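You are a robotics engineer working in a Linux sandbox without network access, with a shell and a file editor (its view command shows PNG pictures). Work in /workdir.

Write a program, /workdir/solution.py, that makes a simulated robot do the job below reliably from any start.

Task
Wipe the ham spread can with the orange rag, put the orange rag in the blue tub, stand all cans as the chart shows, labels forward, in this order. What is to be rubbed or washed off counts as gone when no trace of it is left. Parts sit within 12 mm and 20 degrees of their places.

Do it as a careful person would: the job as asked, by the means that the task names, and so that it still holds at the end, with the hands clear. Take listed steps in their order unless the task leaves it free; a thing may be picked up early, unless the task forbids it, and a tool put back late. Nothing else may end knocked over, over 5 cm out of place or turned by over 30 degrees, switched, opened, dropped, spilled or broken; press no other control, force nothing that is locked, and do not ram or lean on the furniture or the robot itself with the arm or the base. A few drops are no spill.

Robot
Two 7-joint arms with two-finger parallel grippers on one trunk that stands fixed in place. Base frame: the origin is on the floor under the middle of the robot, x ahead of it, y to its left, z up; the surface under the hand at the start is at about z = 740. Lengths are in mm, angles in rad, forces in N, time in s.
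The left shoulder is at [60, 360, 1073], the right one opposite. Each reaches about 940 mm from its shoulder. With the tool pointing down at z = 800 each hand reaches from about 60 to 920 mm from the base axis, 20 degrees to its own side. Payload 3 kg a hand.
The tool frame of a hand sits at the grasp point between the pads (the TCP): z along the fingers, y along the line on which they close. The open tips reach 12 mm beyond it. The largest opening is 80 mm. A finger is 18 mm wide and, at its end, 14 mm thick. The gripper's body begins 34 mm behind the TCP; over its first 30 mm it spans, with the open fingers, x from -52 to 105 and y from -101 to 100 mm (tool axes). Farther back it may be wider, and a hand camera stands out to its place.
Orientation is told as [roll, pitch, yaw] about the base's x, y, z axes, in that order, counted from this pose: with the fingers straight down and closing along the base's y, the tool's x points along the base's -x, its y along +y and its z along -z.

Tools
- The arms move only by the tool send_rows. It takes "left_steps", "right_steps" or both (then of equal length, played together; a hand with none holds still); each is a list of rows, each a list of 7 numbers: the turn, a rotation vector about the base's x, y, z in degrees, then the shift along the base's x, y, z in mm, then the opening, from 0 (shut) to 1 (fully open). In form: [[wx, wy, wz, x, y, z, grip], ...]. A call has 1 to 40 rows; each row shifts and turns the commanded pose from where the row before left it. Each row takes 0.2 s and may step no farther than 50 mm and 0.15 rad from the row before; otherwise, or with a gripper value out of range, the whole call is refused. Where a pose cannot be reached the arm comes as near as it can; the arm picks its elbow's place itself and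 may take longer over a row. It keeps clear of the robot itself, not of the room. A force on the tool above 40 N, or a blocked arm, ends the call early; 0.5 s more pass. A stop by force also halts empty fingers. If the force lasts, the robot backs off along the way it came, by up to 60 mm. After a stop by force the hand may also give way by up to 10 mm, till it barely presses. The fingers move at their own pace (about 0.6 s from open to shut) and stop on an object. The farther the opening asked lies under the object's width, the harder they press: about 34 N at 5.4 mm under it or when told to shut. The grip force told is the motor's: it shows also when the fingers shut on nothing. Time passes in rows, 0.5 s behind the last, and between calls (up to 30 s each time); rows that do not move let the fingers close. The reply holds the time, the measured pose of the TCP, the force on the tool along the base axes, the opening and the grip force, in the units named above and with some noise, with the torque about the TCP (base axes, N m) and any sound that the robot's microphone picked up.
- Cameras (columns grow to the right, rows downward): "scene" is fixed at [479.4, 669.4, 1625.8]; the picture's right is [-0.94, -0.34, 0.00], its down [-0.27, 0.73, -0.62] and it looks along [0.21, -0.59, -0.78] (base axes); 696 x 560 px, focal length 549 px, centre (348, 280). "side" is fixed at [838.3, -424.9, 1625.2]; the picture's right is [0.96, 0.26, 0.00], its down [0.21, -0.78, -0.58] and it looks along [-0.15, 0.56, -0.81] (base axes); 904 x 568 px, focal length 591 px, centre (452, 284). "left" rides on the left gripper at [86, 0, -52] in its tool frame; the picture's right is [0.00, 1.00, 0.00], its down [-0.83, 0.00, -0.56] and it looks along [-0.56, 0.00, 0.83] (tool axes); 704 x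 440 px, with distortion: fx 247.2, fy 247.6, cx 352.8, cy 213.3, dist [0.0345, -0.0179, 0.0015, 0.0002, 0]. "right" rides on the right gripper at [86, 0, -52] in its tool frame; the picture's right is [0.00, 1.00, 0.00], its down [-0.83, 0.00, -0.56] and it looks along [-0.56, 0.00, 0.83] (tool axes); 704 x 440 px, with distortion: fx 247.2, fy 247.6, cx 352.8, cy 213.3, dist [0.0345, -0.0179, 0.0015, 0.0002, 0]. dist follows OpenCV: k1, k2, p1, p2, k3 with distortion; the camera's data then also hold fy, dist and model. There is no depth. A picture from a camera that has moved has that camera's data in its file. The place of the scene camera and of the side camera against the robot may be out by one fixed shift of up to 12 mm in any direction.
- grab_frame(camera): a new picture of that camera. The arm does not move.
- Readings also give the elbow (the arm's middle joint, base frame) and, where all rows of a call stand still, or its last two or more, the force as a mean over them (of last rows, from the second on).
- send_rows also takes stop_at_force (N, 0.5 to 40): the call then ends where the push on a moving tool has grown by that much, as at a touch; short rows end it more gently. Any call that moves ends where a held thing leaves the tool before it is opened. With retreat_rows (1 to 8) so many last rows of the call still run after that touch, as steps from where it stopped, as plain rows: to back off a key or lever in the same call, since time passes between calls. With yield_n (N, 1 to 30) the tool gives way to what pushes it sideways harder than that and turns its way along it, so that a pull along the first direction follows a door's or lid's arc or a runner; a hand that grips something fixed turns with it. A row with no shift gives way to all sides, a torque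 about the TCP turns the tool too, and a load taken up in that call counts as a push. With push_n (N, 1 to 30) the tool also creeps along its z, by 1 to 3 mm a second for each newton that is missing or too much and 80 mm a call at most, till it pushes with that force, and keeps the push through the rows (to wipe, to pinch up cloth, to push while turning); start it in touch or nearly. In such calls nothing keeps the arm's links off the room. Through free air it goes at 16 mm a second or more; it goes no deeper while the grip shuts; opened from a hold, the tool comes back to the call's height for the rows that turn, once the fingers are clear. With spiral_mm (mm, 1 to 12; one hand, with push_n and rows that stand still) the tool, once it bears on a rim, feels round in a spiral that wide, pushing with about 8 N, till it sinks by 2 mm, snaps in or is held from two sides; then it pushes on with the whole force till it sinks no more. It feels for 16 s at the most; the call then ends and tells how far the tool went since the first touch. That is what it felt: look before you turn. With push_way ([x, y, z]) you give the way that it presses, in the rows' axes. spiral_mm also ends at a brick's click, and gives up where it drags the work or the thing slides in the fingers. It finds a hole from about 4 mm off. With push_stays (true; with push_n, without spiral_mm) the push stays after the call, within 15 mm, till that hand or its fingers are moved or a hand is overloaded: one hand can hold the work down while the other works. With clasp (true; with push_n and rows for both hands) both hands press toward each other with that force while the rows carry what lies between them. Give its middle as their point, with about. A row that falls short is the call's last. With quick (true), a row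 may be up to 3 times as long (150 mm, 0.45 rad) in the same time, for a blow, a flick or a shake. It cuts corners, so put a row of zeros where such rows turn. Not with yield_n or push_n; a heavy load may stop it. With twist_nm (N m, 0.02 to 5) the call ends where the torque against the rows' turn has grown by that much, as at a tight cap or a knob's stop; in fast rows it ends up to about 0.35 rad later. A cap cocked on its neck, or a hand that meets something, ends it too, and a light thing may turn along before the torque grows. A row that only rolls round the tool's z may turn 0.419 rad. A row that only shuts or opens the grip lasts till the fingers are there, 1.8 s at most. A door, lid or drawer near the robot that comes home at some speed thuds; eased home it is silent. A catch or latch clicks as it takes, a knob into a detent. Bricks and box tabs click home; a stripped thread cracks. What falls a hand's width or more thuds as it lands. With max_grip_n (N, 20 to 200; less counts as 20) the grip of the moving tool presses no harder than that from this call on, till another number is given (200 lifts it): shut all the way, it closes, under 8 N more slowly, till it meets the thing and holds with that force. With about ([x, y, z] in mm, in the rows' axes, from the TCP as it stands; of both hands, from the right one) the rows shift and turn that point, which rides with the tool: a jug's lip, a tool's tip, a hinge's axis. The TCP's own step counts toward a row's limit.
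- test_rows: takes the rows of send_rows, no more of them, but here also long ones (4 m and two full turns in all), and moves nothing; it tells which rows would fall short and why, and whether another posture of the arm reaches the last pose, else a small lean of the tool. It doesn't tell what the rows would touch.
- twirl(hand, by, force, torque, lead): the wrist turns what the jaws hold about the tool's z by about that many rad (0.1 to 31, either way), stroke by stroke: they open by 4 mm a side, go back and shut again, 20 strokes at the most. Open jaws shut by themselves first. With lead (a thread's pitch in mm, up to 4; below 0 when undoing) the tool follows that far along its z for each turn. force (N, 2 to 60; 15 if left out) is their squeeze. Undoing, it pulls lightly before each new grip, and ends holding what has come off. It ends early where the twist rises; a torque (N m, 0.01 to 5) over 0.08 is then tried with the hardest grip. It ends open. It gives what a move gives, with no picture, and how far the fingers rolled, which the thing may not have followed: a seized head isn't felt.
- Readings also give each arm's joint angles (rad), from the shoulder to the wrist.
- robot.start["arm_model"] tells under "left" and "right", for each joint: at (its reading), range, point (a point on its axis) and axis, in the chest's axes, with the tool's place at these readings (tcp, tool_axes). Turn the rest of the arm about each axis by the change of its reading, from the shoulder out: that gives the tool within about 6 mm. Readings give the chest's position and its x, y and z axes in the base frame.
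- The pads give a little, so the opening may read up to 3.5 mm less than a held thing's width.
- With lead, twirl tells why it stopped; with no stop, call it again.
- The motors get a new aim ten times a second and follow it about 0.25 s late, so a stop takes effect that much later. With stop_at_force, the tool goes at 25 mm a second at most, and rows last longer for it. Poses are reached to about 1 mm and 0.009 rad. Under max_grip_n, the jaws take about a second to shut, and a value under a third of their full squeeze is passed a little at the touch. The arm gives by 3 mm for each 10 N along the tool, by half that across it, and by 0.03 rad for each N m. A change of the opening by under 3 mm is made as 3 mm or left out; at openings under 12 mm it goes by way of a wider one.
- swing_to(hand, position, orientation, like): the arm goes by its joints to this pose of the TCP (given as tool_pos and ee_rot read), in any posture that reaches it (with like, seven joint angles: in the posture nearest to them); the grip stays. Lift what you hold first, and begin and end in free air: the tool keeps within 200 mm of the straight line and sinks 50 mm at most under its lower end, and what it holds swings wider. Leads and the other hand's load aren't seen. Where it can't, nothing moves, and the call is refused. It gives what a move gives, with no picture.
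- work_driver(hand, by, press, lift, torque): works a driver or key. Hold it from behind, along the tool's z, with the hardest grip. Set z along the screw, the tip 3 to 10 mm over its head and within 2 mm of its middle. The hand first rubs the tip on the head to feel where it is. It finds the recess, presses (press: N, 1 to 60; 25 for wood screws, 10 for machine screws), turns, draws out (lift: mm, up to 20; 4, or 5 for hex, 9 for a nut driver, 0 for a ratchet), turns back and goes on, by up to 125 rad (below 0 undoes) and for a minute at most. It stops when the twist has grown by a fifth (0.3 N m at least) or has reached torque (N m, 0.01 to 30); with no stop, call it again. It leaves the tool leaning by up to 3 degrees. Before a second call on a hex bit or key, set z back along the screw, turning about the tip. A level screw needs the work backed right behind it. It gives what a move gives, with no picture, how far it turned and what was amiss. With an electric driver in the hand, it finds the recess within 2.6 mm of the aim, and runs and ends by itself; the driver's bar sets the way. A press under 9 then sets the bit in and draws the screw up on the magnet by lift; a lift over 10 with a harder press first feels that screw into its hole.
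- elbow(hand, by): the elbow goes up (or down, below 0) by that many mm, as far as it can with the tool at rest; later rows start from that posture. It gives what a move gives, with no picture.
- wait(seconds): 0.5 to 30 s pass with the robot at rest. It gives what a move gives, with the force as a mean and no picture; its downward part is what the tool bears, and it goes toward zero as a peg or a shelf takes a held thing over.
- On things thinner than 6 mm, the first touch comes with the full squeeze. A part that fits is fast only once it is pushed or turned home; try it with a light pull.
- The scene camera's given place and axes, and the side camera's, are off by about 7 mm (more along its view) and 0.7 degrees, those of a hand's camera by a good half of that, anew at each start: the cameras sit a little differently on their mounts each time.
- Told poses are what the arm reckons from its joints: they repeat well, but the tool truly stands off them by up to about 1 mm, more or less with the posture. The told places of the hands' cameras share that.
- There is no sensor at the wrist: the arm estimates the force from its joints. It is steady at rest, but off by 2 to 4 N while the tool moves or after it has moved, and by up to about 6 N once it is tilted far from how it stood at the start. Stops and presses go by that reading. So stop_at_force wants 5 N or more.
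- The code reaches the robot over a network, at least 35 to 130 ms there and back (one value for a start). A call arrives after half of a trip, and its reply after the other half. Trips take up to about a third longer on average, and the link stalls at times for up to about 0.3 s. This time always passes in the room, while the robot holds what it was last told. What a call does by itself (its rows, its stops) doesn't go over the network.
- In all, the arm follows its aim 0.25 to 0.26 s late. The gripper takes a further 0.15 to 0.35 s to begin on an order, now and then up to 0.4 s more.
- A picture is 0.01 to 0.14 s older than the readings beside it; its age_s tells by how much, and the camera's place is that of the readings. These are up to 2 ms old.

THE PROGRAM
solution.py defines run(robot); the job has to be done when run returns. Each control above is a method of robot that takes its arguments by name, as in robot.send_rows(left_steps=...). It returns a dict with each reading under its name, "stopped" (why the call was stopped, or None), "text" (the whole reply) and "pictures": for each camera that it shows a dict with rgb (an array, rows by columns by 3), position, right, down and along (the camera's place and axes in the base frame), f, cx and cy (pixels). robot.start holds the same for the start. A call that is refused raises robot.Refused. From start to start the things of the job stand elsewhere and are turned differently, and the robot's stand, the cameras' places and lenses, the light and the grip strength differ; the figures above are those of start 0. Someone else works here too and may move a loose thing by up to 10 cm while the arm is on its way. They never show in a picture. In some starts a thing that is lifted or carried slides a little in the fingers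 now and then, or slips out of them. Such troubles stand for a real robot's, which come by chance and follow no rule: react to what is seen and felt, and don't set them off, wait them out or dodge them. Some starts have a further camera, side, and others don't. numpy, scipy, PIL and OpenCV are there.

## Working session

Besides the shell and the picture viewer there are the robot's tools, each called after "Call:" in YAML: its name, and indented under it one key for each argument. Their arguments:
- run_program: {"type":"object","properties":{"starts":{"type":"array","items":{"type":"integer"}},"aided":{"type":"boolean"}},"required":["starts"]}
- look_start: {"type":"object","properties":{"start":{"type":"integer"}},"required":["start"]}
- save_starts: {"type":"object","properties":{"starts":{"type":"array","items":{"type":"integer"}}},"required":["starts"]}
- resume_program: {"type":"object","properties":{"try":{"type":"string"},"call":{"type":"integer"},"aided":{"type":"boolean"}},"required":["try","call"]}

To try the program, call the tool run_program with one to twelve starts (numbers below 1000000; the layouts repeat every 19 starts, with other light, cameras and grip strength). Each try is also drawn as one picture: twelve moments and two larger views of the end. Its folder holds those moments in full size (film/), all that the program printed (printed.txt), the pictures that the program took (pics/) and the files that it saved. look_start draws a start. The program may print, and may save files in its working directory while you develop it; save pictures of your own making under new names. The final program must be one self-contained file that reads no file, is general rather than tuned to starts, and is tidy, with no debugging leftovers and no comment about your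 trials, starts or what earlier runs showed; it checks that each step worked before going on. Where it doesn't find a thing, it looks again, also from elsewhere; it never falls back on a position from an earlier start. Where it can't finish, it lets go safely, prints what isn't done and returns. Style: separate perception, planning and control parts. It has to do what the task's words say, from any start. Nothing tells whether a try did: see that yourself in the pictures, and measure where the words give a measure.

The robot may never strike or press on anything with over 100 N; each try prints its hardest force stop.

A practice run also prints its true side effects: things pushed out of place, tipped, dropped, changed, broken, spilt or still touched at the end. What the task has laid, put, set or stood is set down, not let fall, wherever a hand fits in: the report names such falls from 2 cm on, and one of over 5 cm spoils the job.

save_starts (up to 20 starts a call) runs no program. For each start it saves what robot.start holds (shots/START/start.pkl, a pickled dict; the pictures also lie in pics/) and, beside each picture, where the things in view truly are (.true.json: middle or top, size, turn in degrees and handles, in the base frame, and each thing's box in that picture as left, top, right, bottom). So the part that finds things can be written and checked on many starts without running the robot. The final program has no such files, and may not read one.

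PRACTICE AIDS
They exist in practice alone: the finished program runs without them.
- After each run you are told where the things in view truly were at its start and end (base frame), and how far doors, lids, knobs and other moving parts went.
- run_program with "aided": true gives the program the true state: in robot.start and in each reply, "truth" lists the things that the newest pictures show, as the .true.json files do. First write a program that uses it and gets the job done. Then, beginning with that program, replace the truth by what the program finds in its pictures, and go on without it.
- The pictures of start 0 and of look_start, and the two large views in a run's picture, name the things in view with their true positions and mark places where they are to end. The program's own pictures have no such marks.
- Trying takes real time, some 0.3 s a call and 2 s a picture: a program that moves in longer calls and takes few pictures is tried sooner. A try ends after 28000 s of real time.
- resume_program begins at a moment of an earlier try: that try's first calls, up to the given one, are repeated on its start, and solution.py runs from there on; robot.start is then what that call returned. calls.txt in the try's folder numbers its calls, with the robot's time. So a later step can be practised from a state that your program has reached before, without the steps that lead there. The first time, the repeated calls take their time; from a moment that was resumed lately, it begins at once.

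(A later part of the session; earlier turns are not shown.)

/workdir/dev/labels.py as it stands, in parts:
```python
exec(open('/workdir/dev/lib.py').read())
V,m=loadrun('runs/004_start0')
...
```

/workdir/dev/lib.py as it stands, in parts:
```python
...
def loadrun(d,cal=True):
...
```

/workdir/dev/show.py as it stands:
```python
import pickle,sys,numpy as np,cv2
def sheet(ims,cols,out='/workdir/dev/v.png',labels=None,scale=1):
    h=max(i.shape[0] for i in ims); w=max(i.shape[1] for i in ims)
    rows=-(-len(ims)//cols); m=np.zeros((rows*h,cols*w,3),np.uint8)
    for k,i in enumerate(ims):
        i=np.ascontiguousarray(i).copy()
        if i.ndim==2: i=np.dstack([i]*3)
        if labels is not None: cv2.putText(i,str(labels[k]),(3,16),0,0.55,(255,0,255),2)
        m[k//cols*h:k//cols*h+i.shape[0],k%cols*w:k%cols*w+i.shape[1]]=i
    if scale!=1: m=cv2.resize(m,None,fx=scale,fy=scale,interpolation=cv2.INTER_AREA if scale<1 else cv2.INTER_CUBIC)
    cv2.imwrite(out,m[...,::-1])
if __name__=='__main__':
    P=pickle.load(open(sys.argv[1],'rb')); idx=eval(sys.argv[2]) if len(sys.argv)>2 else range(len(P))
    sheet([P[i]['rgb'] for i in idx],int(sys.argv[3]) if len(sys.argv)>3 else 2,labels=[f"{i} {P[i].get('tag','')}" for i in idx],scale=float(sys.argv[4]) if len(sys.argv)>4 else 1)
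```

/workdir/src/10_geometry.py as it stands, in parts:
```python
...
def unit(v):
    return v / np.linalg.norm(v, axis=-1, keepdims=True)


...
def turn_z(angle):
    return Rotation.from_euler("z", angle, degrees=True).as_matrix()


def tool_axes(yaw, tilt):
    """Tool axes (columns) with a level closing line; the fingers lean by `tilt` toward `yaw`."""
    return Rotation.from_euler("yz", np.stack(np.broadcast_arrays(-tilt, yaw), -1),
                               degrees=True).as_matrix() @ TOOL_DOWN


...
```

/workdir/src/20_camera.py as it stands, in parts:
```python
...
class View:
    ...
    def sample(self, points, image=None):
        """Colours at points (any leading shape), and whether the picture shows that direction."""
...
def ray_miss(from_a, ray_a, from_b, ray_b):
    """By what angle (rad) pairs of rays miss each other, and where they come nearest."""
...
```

View /workdir/dev/v.png

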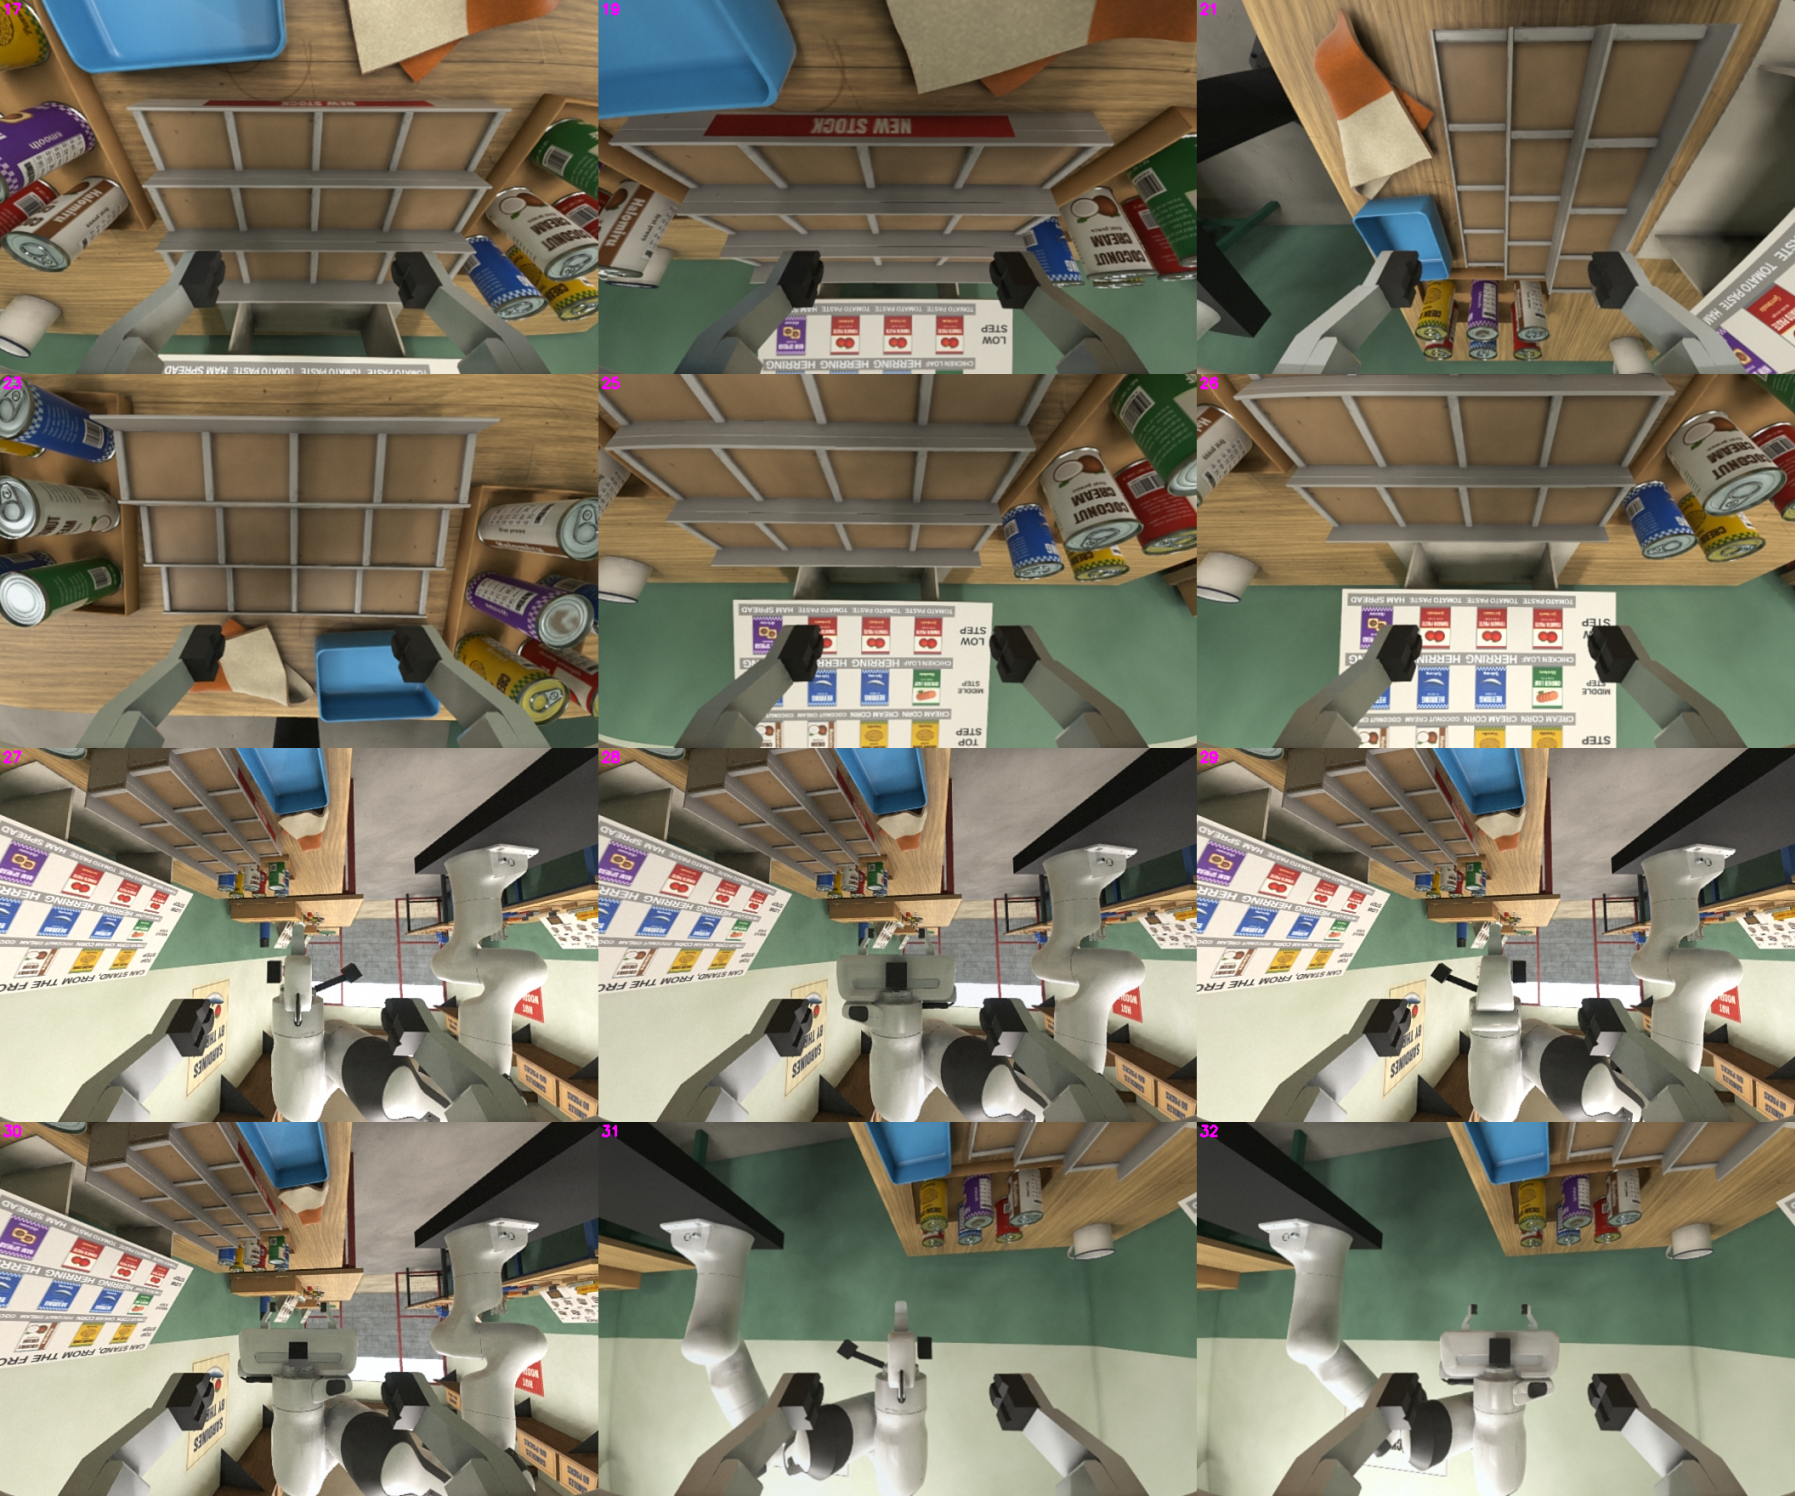

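```bash
cd /workdir; cat > /tmp/t.py <<'E'
exec(open('/workdir/dev/lib.py').read())
V,m=loadrun('runs/005_start19')
def grid(im,x0,y0,s,step,sx=1,sy=1):
    im=im.astype(np.uint8).copy()
    for k in range(-400,400,step):
        c=int(round((k-x0)*s*sx)); r=int(round((k-y0)*s*sy))
        if 0<=c<im.shape[1]: im[::3,c]=(255,0,0); cv2.putText(im,str(k),(c+1,10),0,0.35,(255,0,0),1)
        if 0<=r<im.shape[0]: im[r,::3]=(255,0,0); cv2.putText(im,str(k),(0,r-1),0,0.35,(255,0,0),1)
    return im
ims=[]
for i,p,y,ax in((27,(600,100,1000),0,0),(31,(600,-100,1000),0,0),(32,(600,-100,1000),90,1)):
    R=tool_axes(y,0); a=np.arange(-120,130,0.4); z=np.arange(-220,30,0.4)
    P=np.array(p)+a[None,:,None]*R[:,ax]+z[:,None,None]*R[:,2]
    ims.append(grid(V[i].sample(P)[0],-120,-220,2.5,20))
sheet(ims,3,out='dev/v2.png')
R=turn_z(11); c=np.array([772,133,0.]); ims=[]
for i,z in((23,762),(23,784),(23,806),(21,784)):
    u=np.arange(130,-110,-0.4); w=np.arange(180,-180,-0.4)
    L=np.stack(np.meshgrid(u,w,indexing='ij'),-1); P=np.dstack([L,np.full(L.shape[:2],z)])@R.T+c
    ims.append(grid(V[i].sample(P)[0]*1.2,180,130,2.5,20,-1,-1)); print(i,(V[i].position-c)@R)
sheet(ims,2)
E
python3 /tmp/t.py
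```

```text
23 [  17.09    3.76 1013.12]
23 [  17.09    3.76 1013.12]
23 [  17.09    3.76 1013.12]
21 [-41.07 166.26 981.2 ]
```

View /workdir/dev/v2.png

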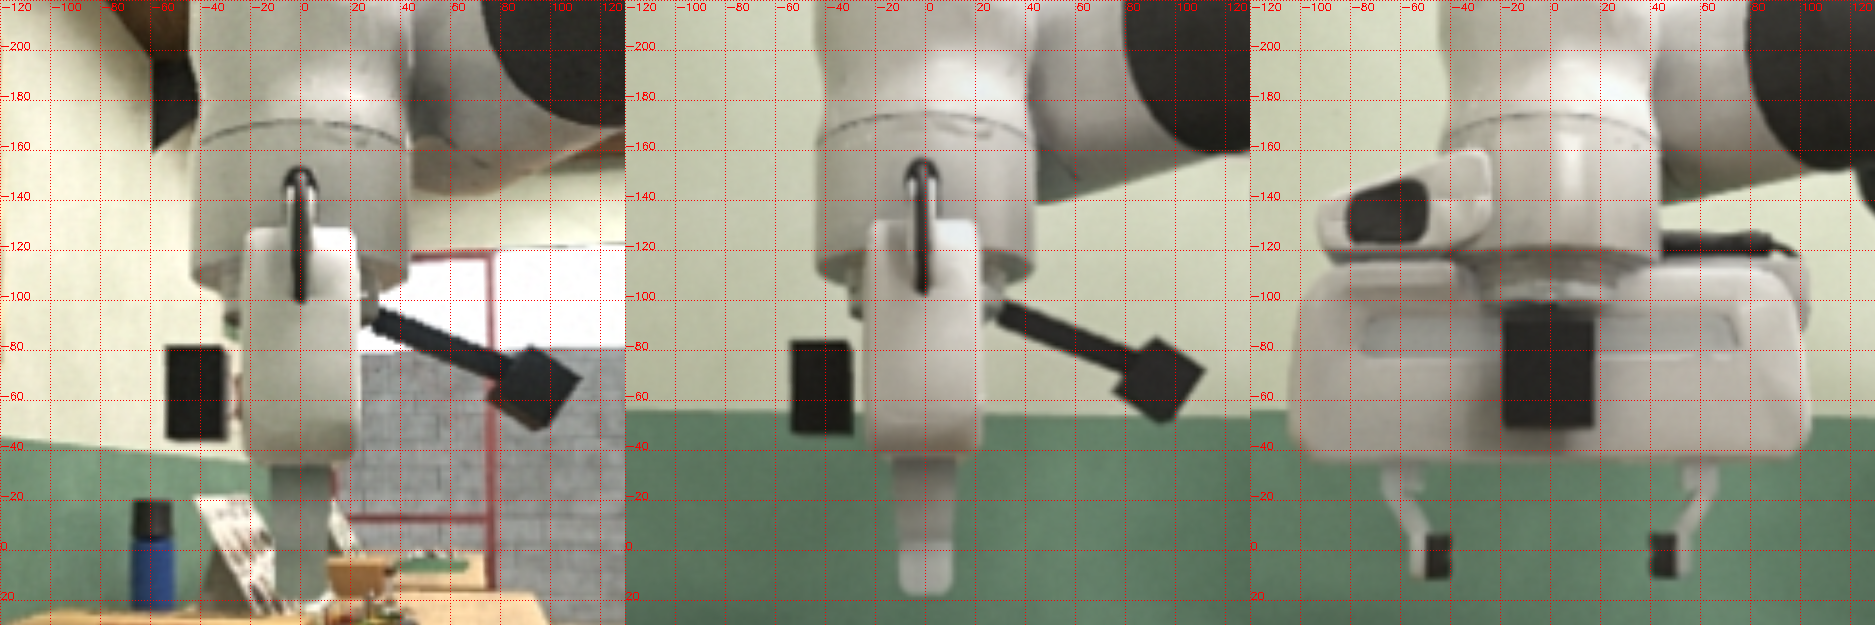

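View /workdir/dev/v.png

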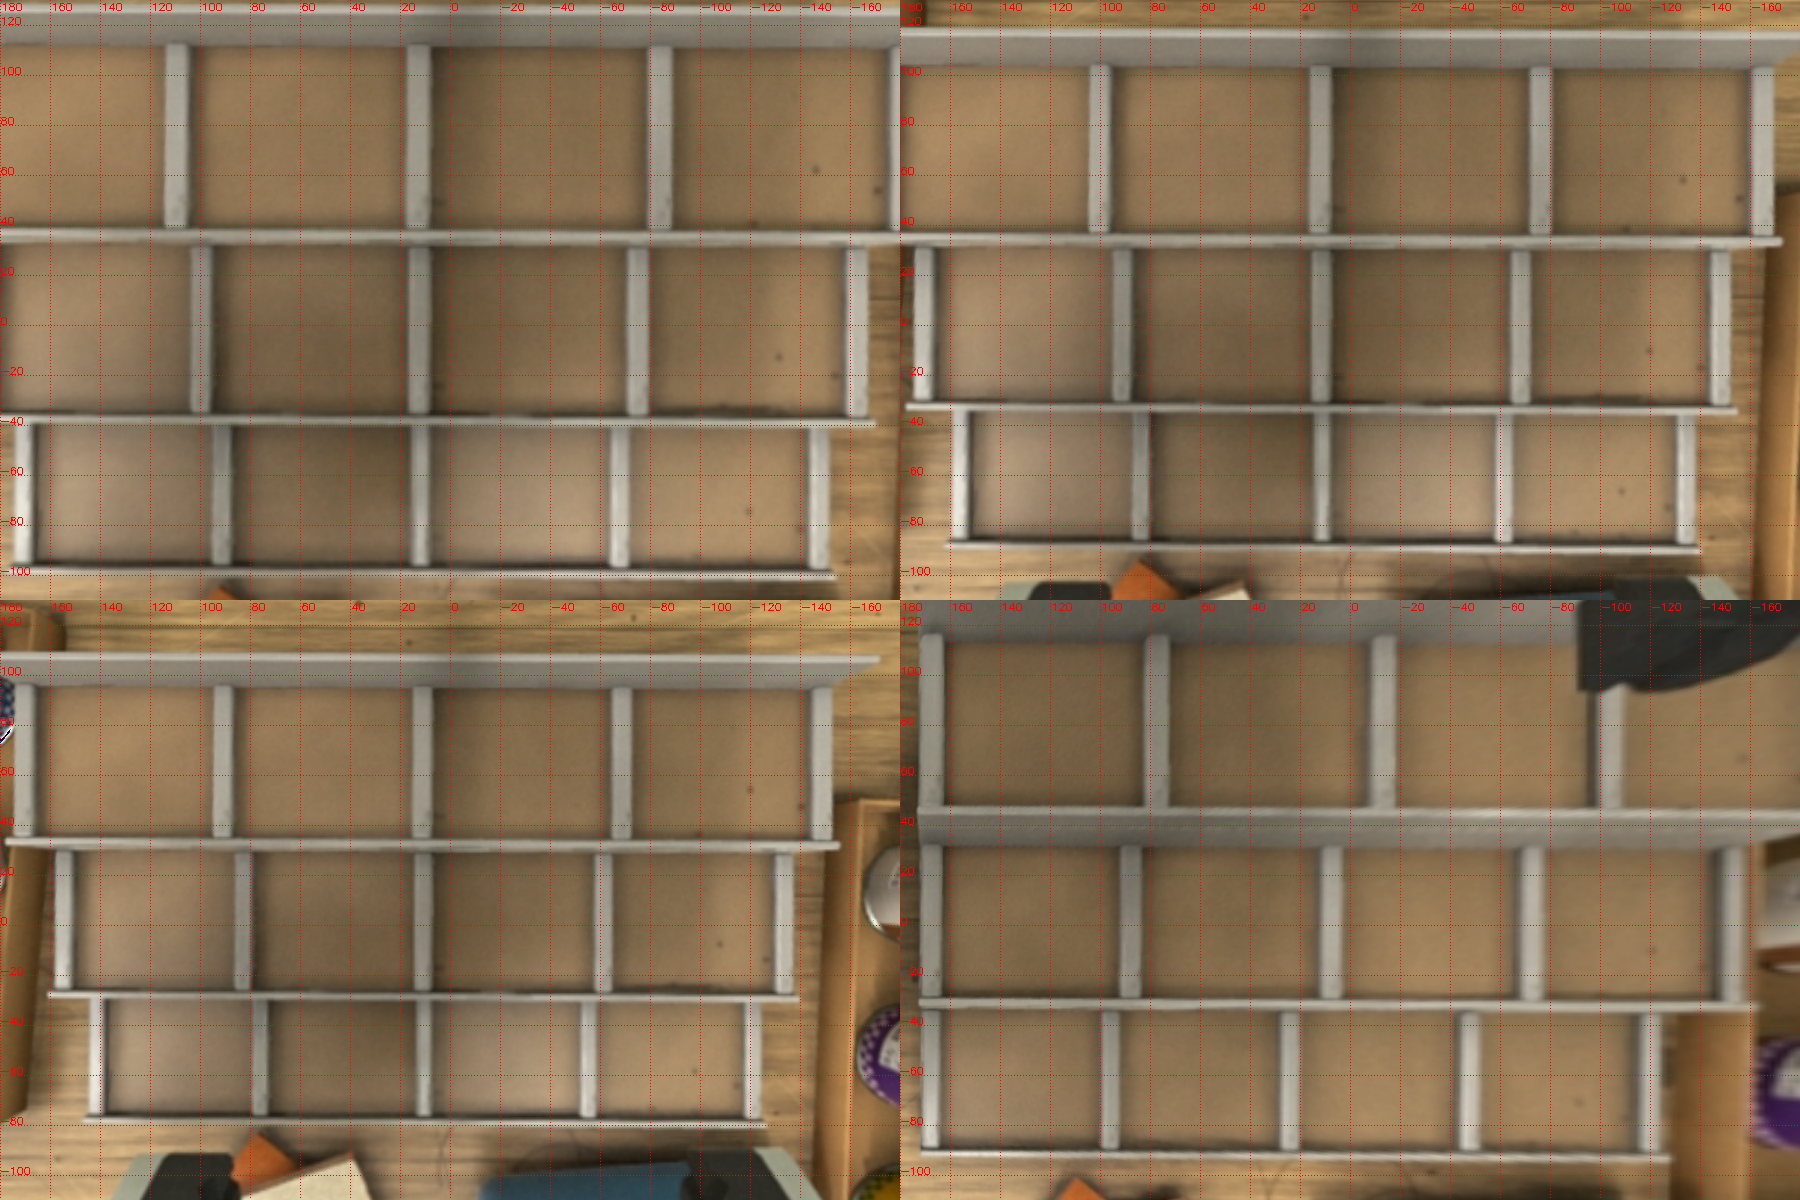

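```bash
cd /workdir; cat > /tmp/t.py <<'E'
exec(open('/workdir/dev/lib.py').read())
V,m=loadrun('runs/005_start19')
R=turn_z(11.25); c=np.array([772,133,0.])+R@[0,11.5,0]
def edge(x,f,a,b):
    s=(x>a)&(x<b); x=x[s]; f=f[s]; lo,hi=f[:4].mean(),f[-4:].mean(); k=np.argmin(np.abs(f-(lo+hi)/2)); return x[k]
for i in (16,17,18,19,20,21,22,23,24,25,26):
    v=V[i]; cam=(v.position-c)@R; print(i,cam,end=' | ')
    for k in range(3):
        z=762+22*k; u=np.arange(-45,45,0.1)+64*(k-1); w=np.concatenate([np.arange(-20,20,1.)+a for a in(-39,39)])
        P=np.dstack([*np.meshgrid(u,w,indexing='ij'),np.full((len(u),len(w)),z)])@R.T+c
        col,seen=v.sample(P); f=((col[...,0]-col[...,2])/(col.sum(-1)+10)); f=(f*seen).sum(1)/(seen.sum(1)+1e-9)
        mid=len(u)//2+100; th=(f[mid]+0.02)/2; a=mid
        while a>0 and f[a]>th: a-=1
        b=mid
        while b<len(u)-1 and f[b]>th: b+=1
        print('%.1f %.1f'%(u[a],u[b]),end=' ; ')
    k=1; z=784;u=np.arange(5,20,1.); w=np.arange(-175,175,0.1)
    P=np.dstack([*np.meshgrid(u,w,indexing='ij'),np.full((len(u),len(w)),z)])@R.T+c
    col,seen=v.sample(P); f=((col[...,0]-col[...,2])/(col.sum(-1)+10)).mean(0); g=f>(np.median(f)+0.02)/2
    print(w[1:][g[1:]!=g[:-1]].round(1)[:12])
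# chart
v=V[26]; ims=[]
sift=cv2.SIFT_create(); A,B=V[25],V[26]
def ray(v,px):
    K=np.array([[v.focal[0],0,v.centre[0]],[0,v.focal[1],v.centre[1]],[0,0,1]]); n=cv2.undistortPoints(px[:,None].astype(np.float64),K,v.dist)[:,0]
    return unit(np.c_[n,np.ones(len(n))]@v.axes.T)
pts=[]
for A,B in((V[25],V[26]),(V[19],V[26]),(V[27],V[25]),(V[3],V[26]),(V[6],V[26])):
    ka,da=sift.detectAndCompute(cv2.resize(A.rgb,None,fx=2,fy=2),None); kb,db=sift.detectAndCompute(cv2.resize(B.rgb,None,fx=2,fy=2),None)
    ms=[a for a,b in cv2.BFMatcher().knnMatch(da,db,k=2) if a.distance<0.75*b.distance]
    ra=ray(A,np.array([ka[a.queryIdx].pt for a in ms])/2-.25); rb=ray(B,np.array([kb[a.trainIdx].pt for a in ms])/2-.25)
    ms_,X=ray_miss(A.position[None],ra,B.position[None],rb); L=(X-c)@R; ok=(abs(ms_)<.003)&(L[:,0]>130)&(L[:,0]<400)&(L[:,2]>790)&(abs(L[:,1])<220); pts.append(L[ok]); print(ok.sum())
L=np.vstack(pts); r=least_squares(lambda p:(L[:,0]-p[0]-p[1]*(L[:,2]-800)-p[2]*L[:,1]),[170,.5,0],loss='cauchy',f_scale=2); print(r.x,np.degrees(np.arctan(r.x[1:])),np.median(abs(r.fun)))
p=r.x; s=np.arange(330,-50,-0.5); w=np.arange(260,-260,-0.5); a=np.arctan(p[1]); S,W=np.meshgrid(s,w,indexing='ij')
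P=np.dstack([p[0]+S*np.sin(a)+p[2]*W,W,800+S*np.cos(a)])@R.T+c
def grid(im,x0,y0,s,step,sx=1,sy=1):
    im=np.clip(im,0,255).astype(np.uint8).copy()
    for k in range(-400,400,step):
        c=int(round((k-x0)*s*sx)); r=int(round((k-y0)*s*sy))
        if 0<=c<im.shape[1]: im[::3,c]=(255,0,0); cv2.putText(im,str(k),(c+1,10),0,0.35,(255,0,0),1)
        if 0<=r<im.shape[0]: im[r,::3]=(255,0,0); cv2.putText(im,str(k),(0,r-1),0,0.35,(255,0,0),1)
    return im
sheet([grid(V[i].sample(P)[0],260,330,2,20,-1,-1) for i in(26,27)],2)
E
python3 /tmp/t.py
```

```text
16 [-145.93   65.31  951.31] | -92.1 -32.7 ; -24.9 32.0 ; 43.9 96.8 ; [-167.3 -155.7  -86.6  -76.7   -6.1    2.9   74.1   82.4  154.   162.8]
17 [-146.4   -14.53  951.09] | -92.0 -32.7 ; -24.7 32.0 ; 43.6 96.9 ; [-164.7 -155.   -84.1  -75.3   -4.1    4.5   75.8   84.6  155.4  165. ]
18 [-153.37  -73.97  935.58] | -91.7 -32.6 ; -24.2 31.8 ; 44.8 96.3 ; [-162.7 -153.3  -82.5  -74.    -2.6    6.2   77.    86.7  156.3  167.9]
19 [-200.11   26.26  858.97] | -85.8 -31.9 ; -11.9 33.6 ; 67.3 108.3 ; [-173.7 -157.9  -89.8  -77.4   -5.9    2.9   76.4   85.3  157.4]
20 [-129.67   45.38 1002.18] | -92.8 -32.7 ; -26.7 31.8 ; 40.4 96.2 ; [-165.3 -155.1  -85.3  -76.    -5.5    3.2   74.2   82.6  153.7  162.5]
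21 [-40.34 154.94 981.2 ] | -95.6 -32.9 ; -29.4 31.6 ; 37.3 96.0 ; [-168.6 -157.6  -88.7  -77.8   -8.5    1.7   72.    80.9  151.7  160.8]
22 [  46.72   71.62 1012.98] | -98.0 -44.1 ; -31.9 28.7 ; 33.9 95.6 ; [-166.5 -156.2  -86.2  -76.8   -6.3    2.4   73.8   82.   153.1  161.8]
23 [  17.11   -7.82 1013.12] | -97.1 -40.1 ; -31.3 31.4 ; 34.7 95.3 ; [-163.7 -154.6  -83.9  -75.1   -4.1    4.2   75.1   83.6  153.9  163.2]
24 [ 23.49  52.26 977.6 ] | -97.7 -41.8 ; -31.9 31.3 ; 34.6 95.5 ; [-166.8 -156.1  -86.2  -76.7   -5.9    2.9   74.1   82.5  153.3  162.3]
25 [-137.71   60.37  931.31] | -63.3 -32.7 ; -24.6 31.9 ; 44.7 96.7 ; [-168.3 -156.5  -87.2  -76.8   -6.3    2.8   74.1   82.5  153.8  163.1]
26 [-102.06   33.98  969.97] | -54.0 -54.0 ; -27.7 30.8 ; 39.4 95.4 ; [-165.7 -155.3  -85.5  -76.1   -5.5    3.1   74.2   82.5  153.3  162.4]
207
95
5
12
9
[176.16   0.59   0.05] [30.33  3.03] 1.2323667704445973
```

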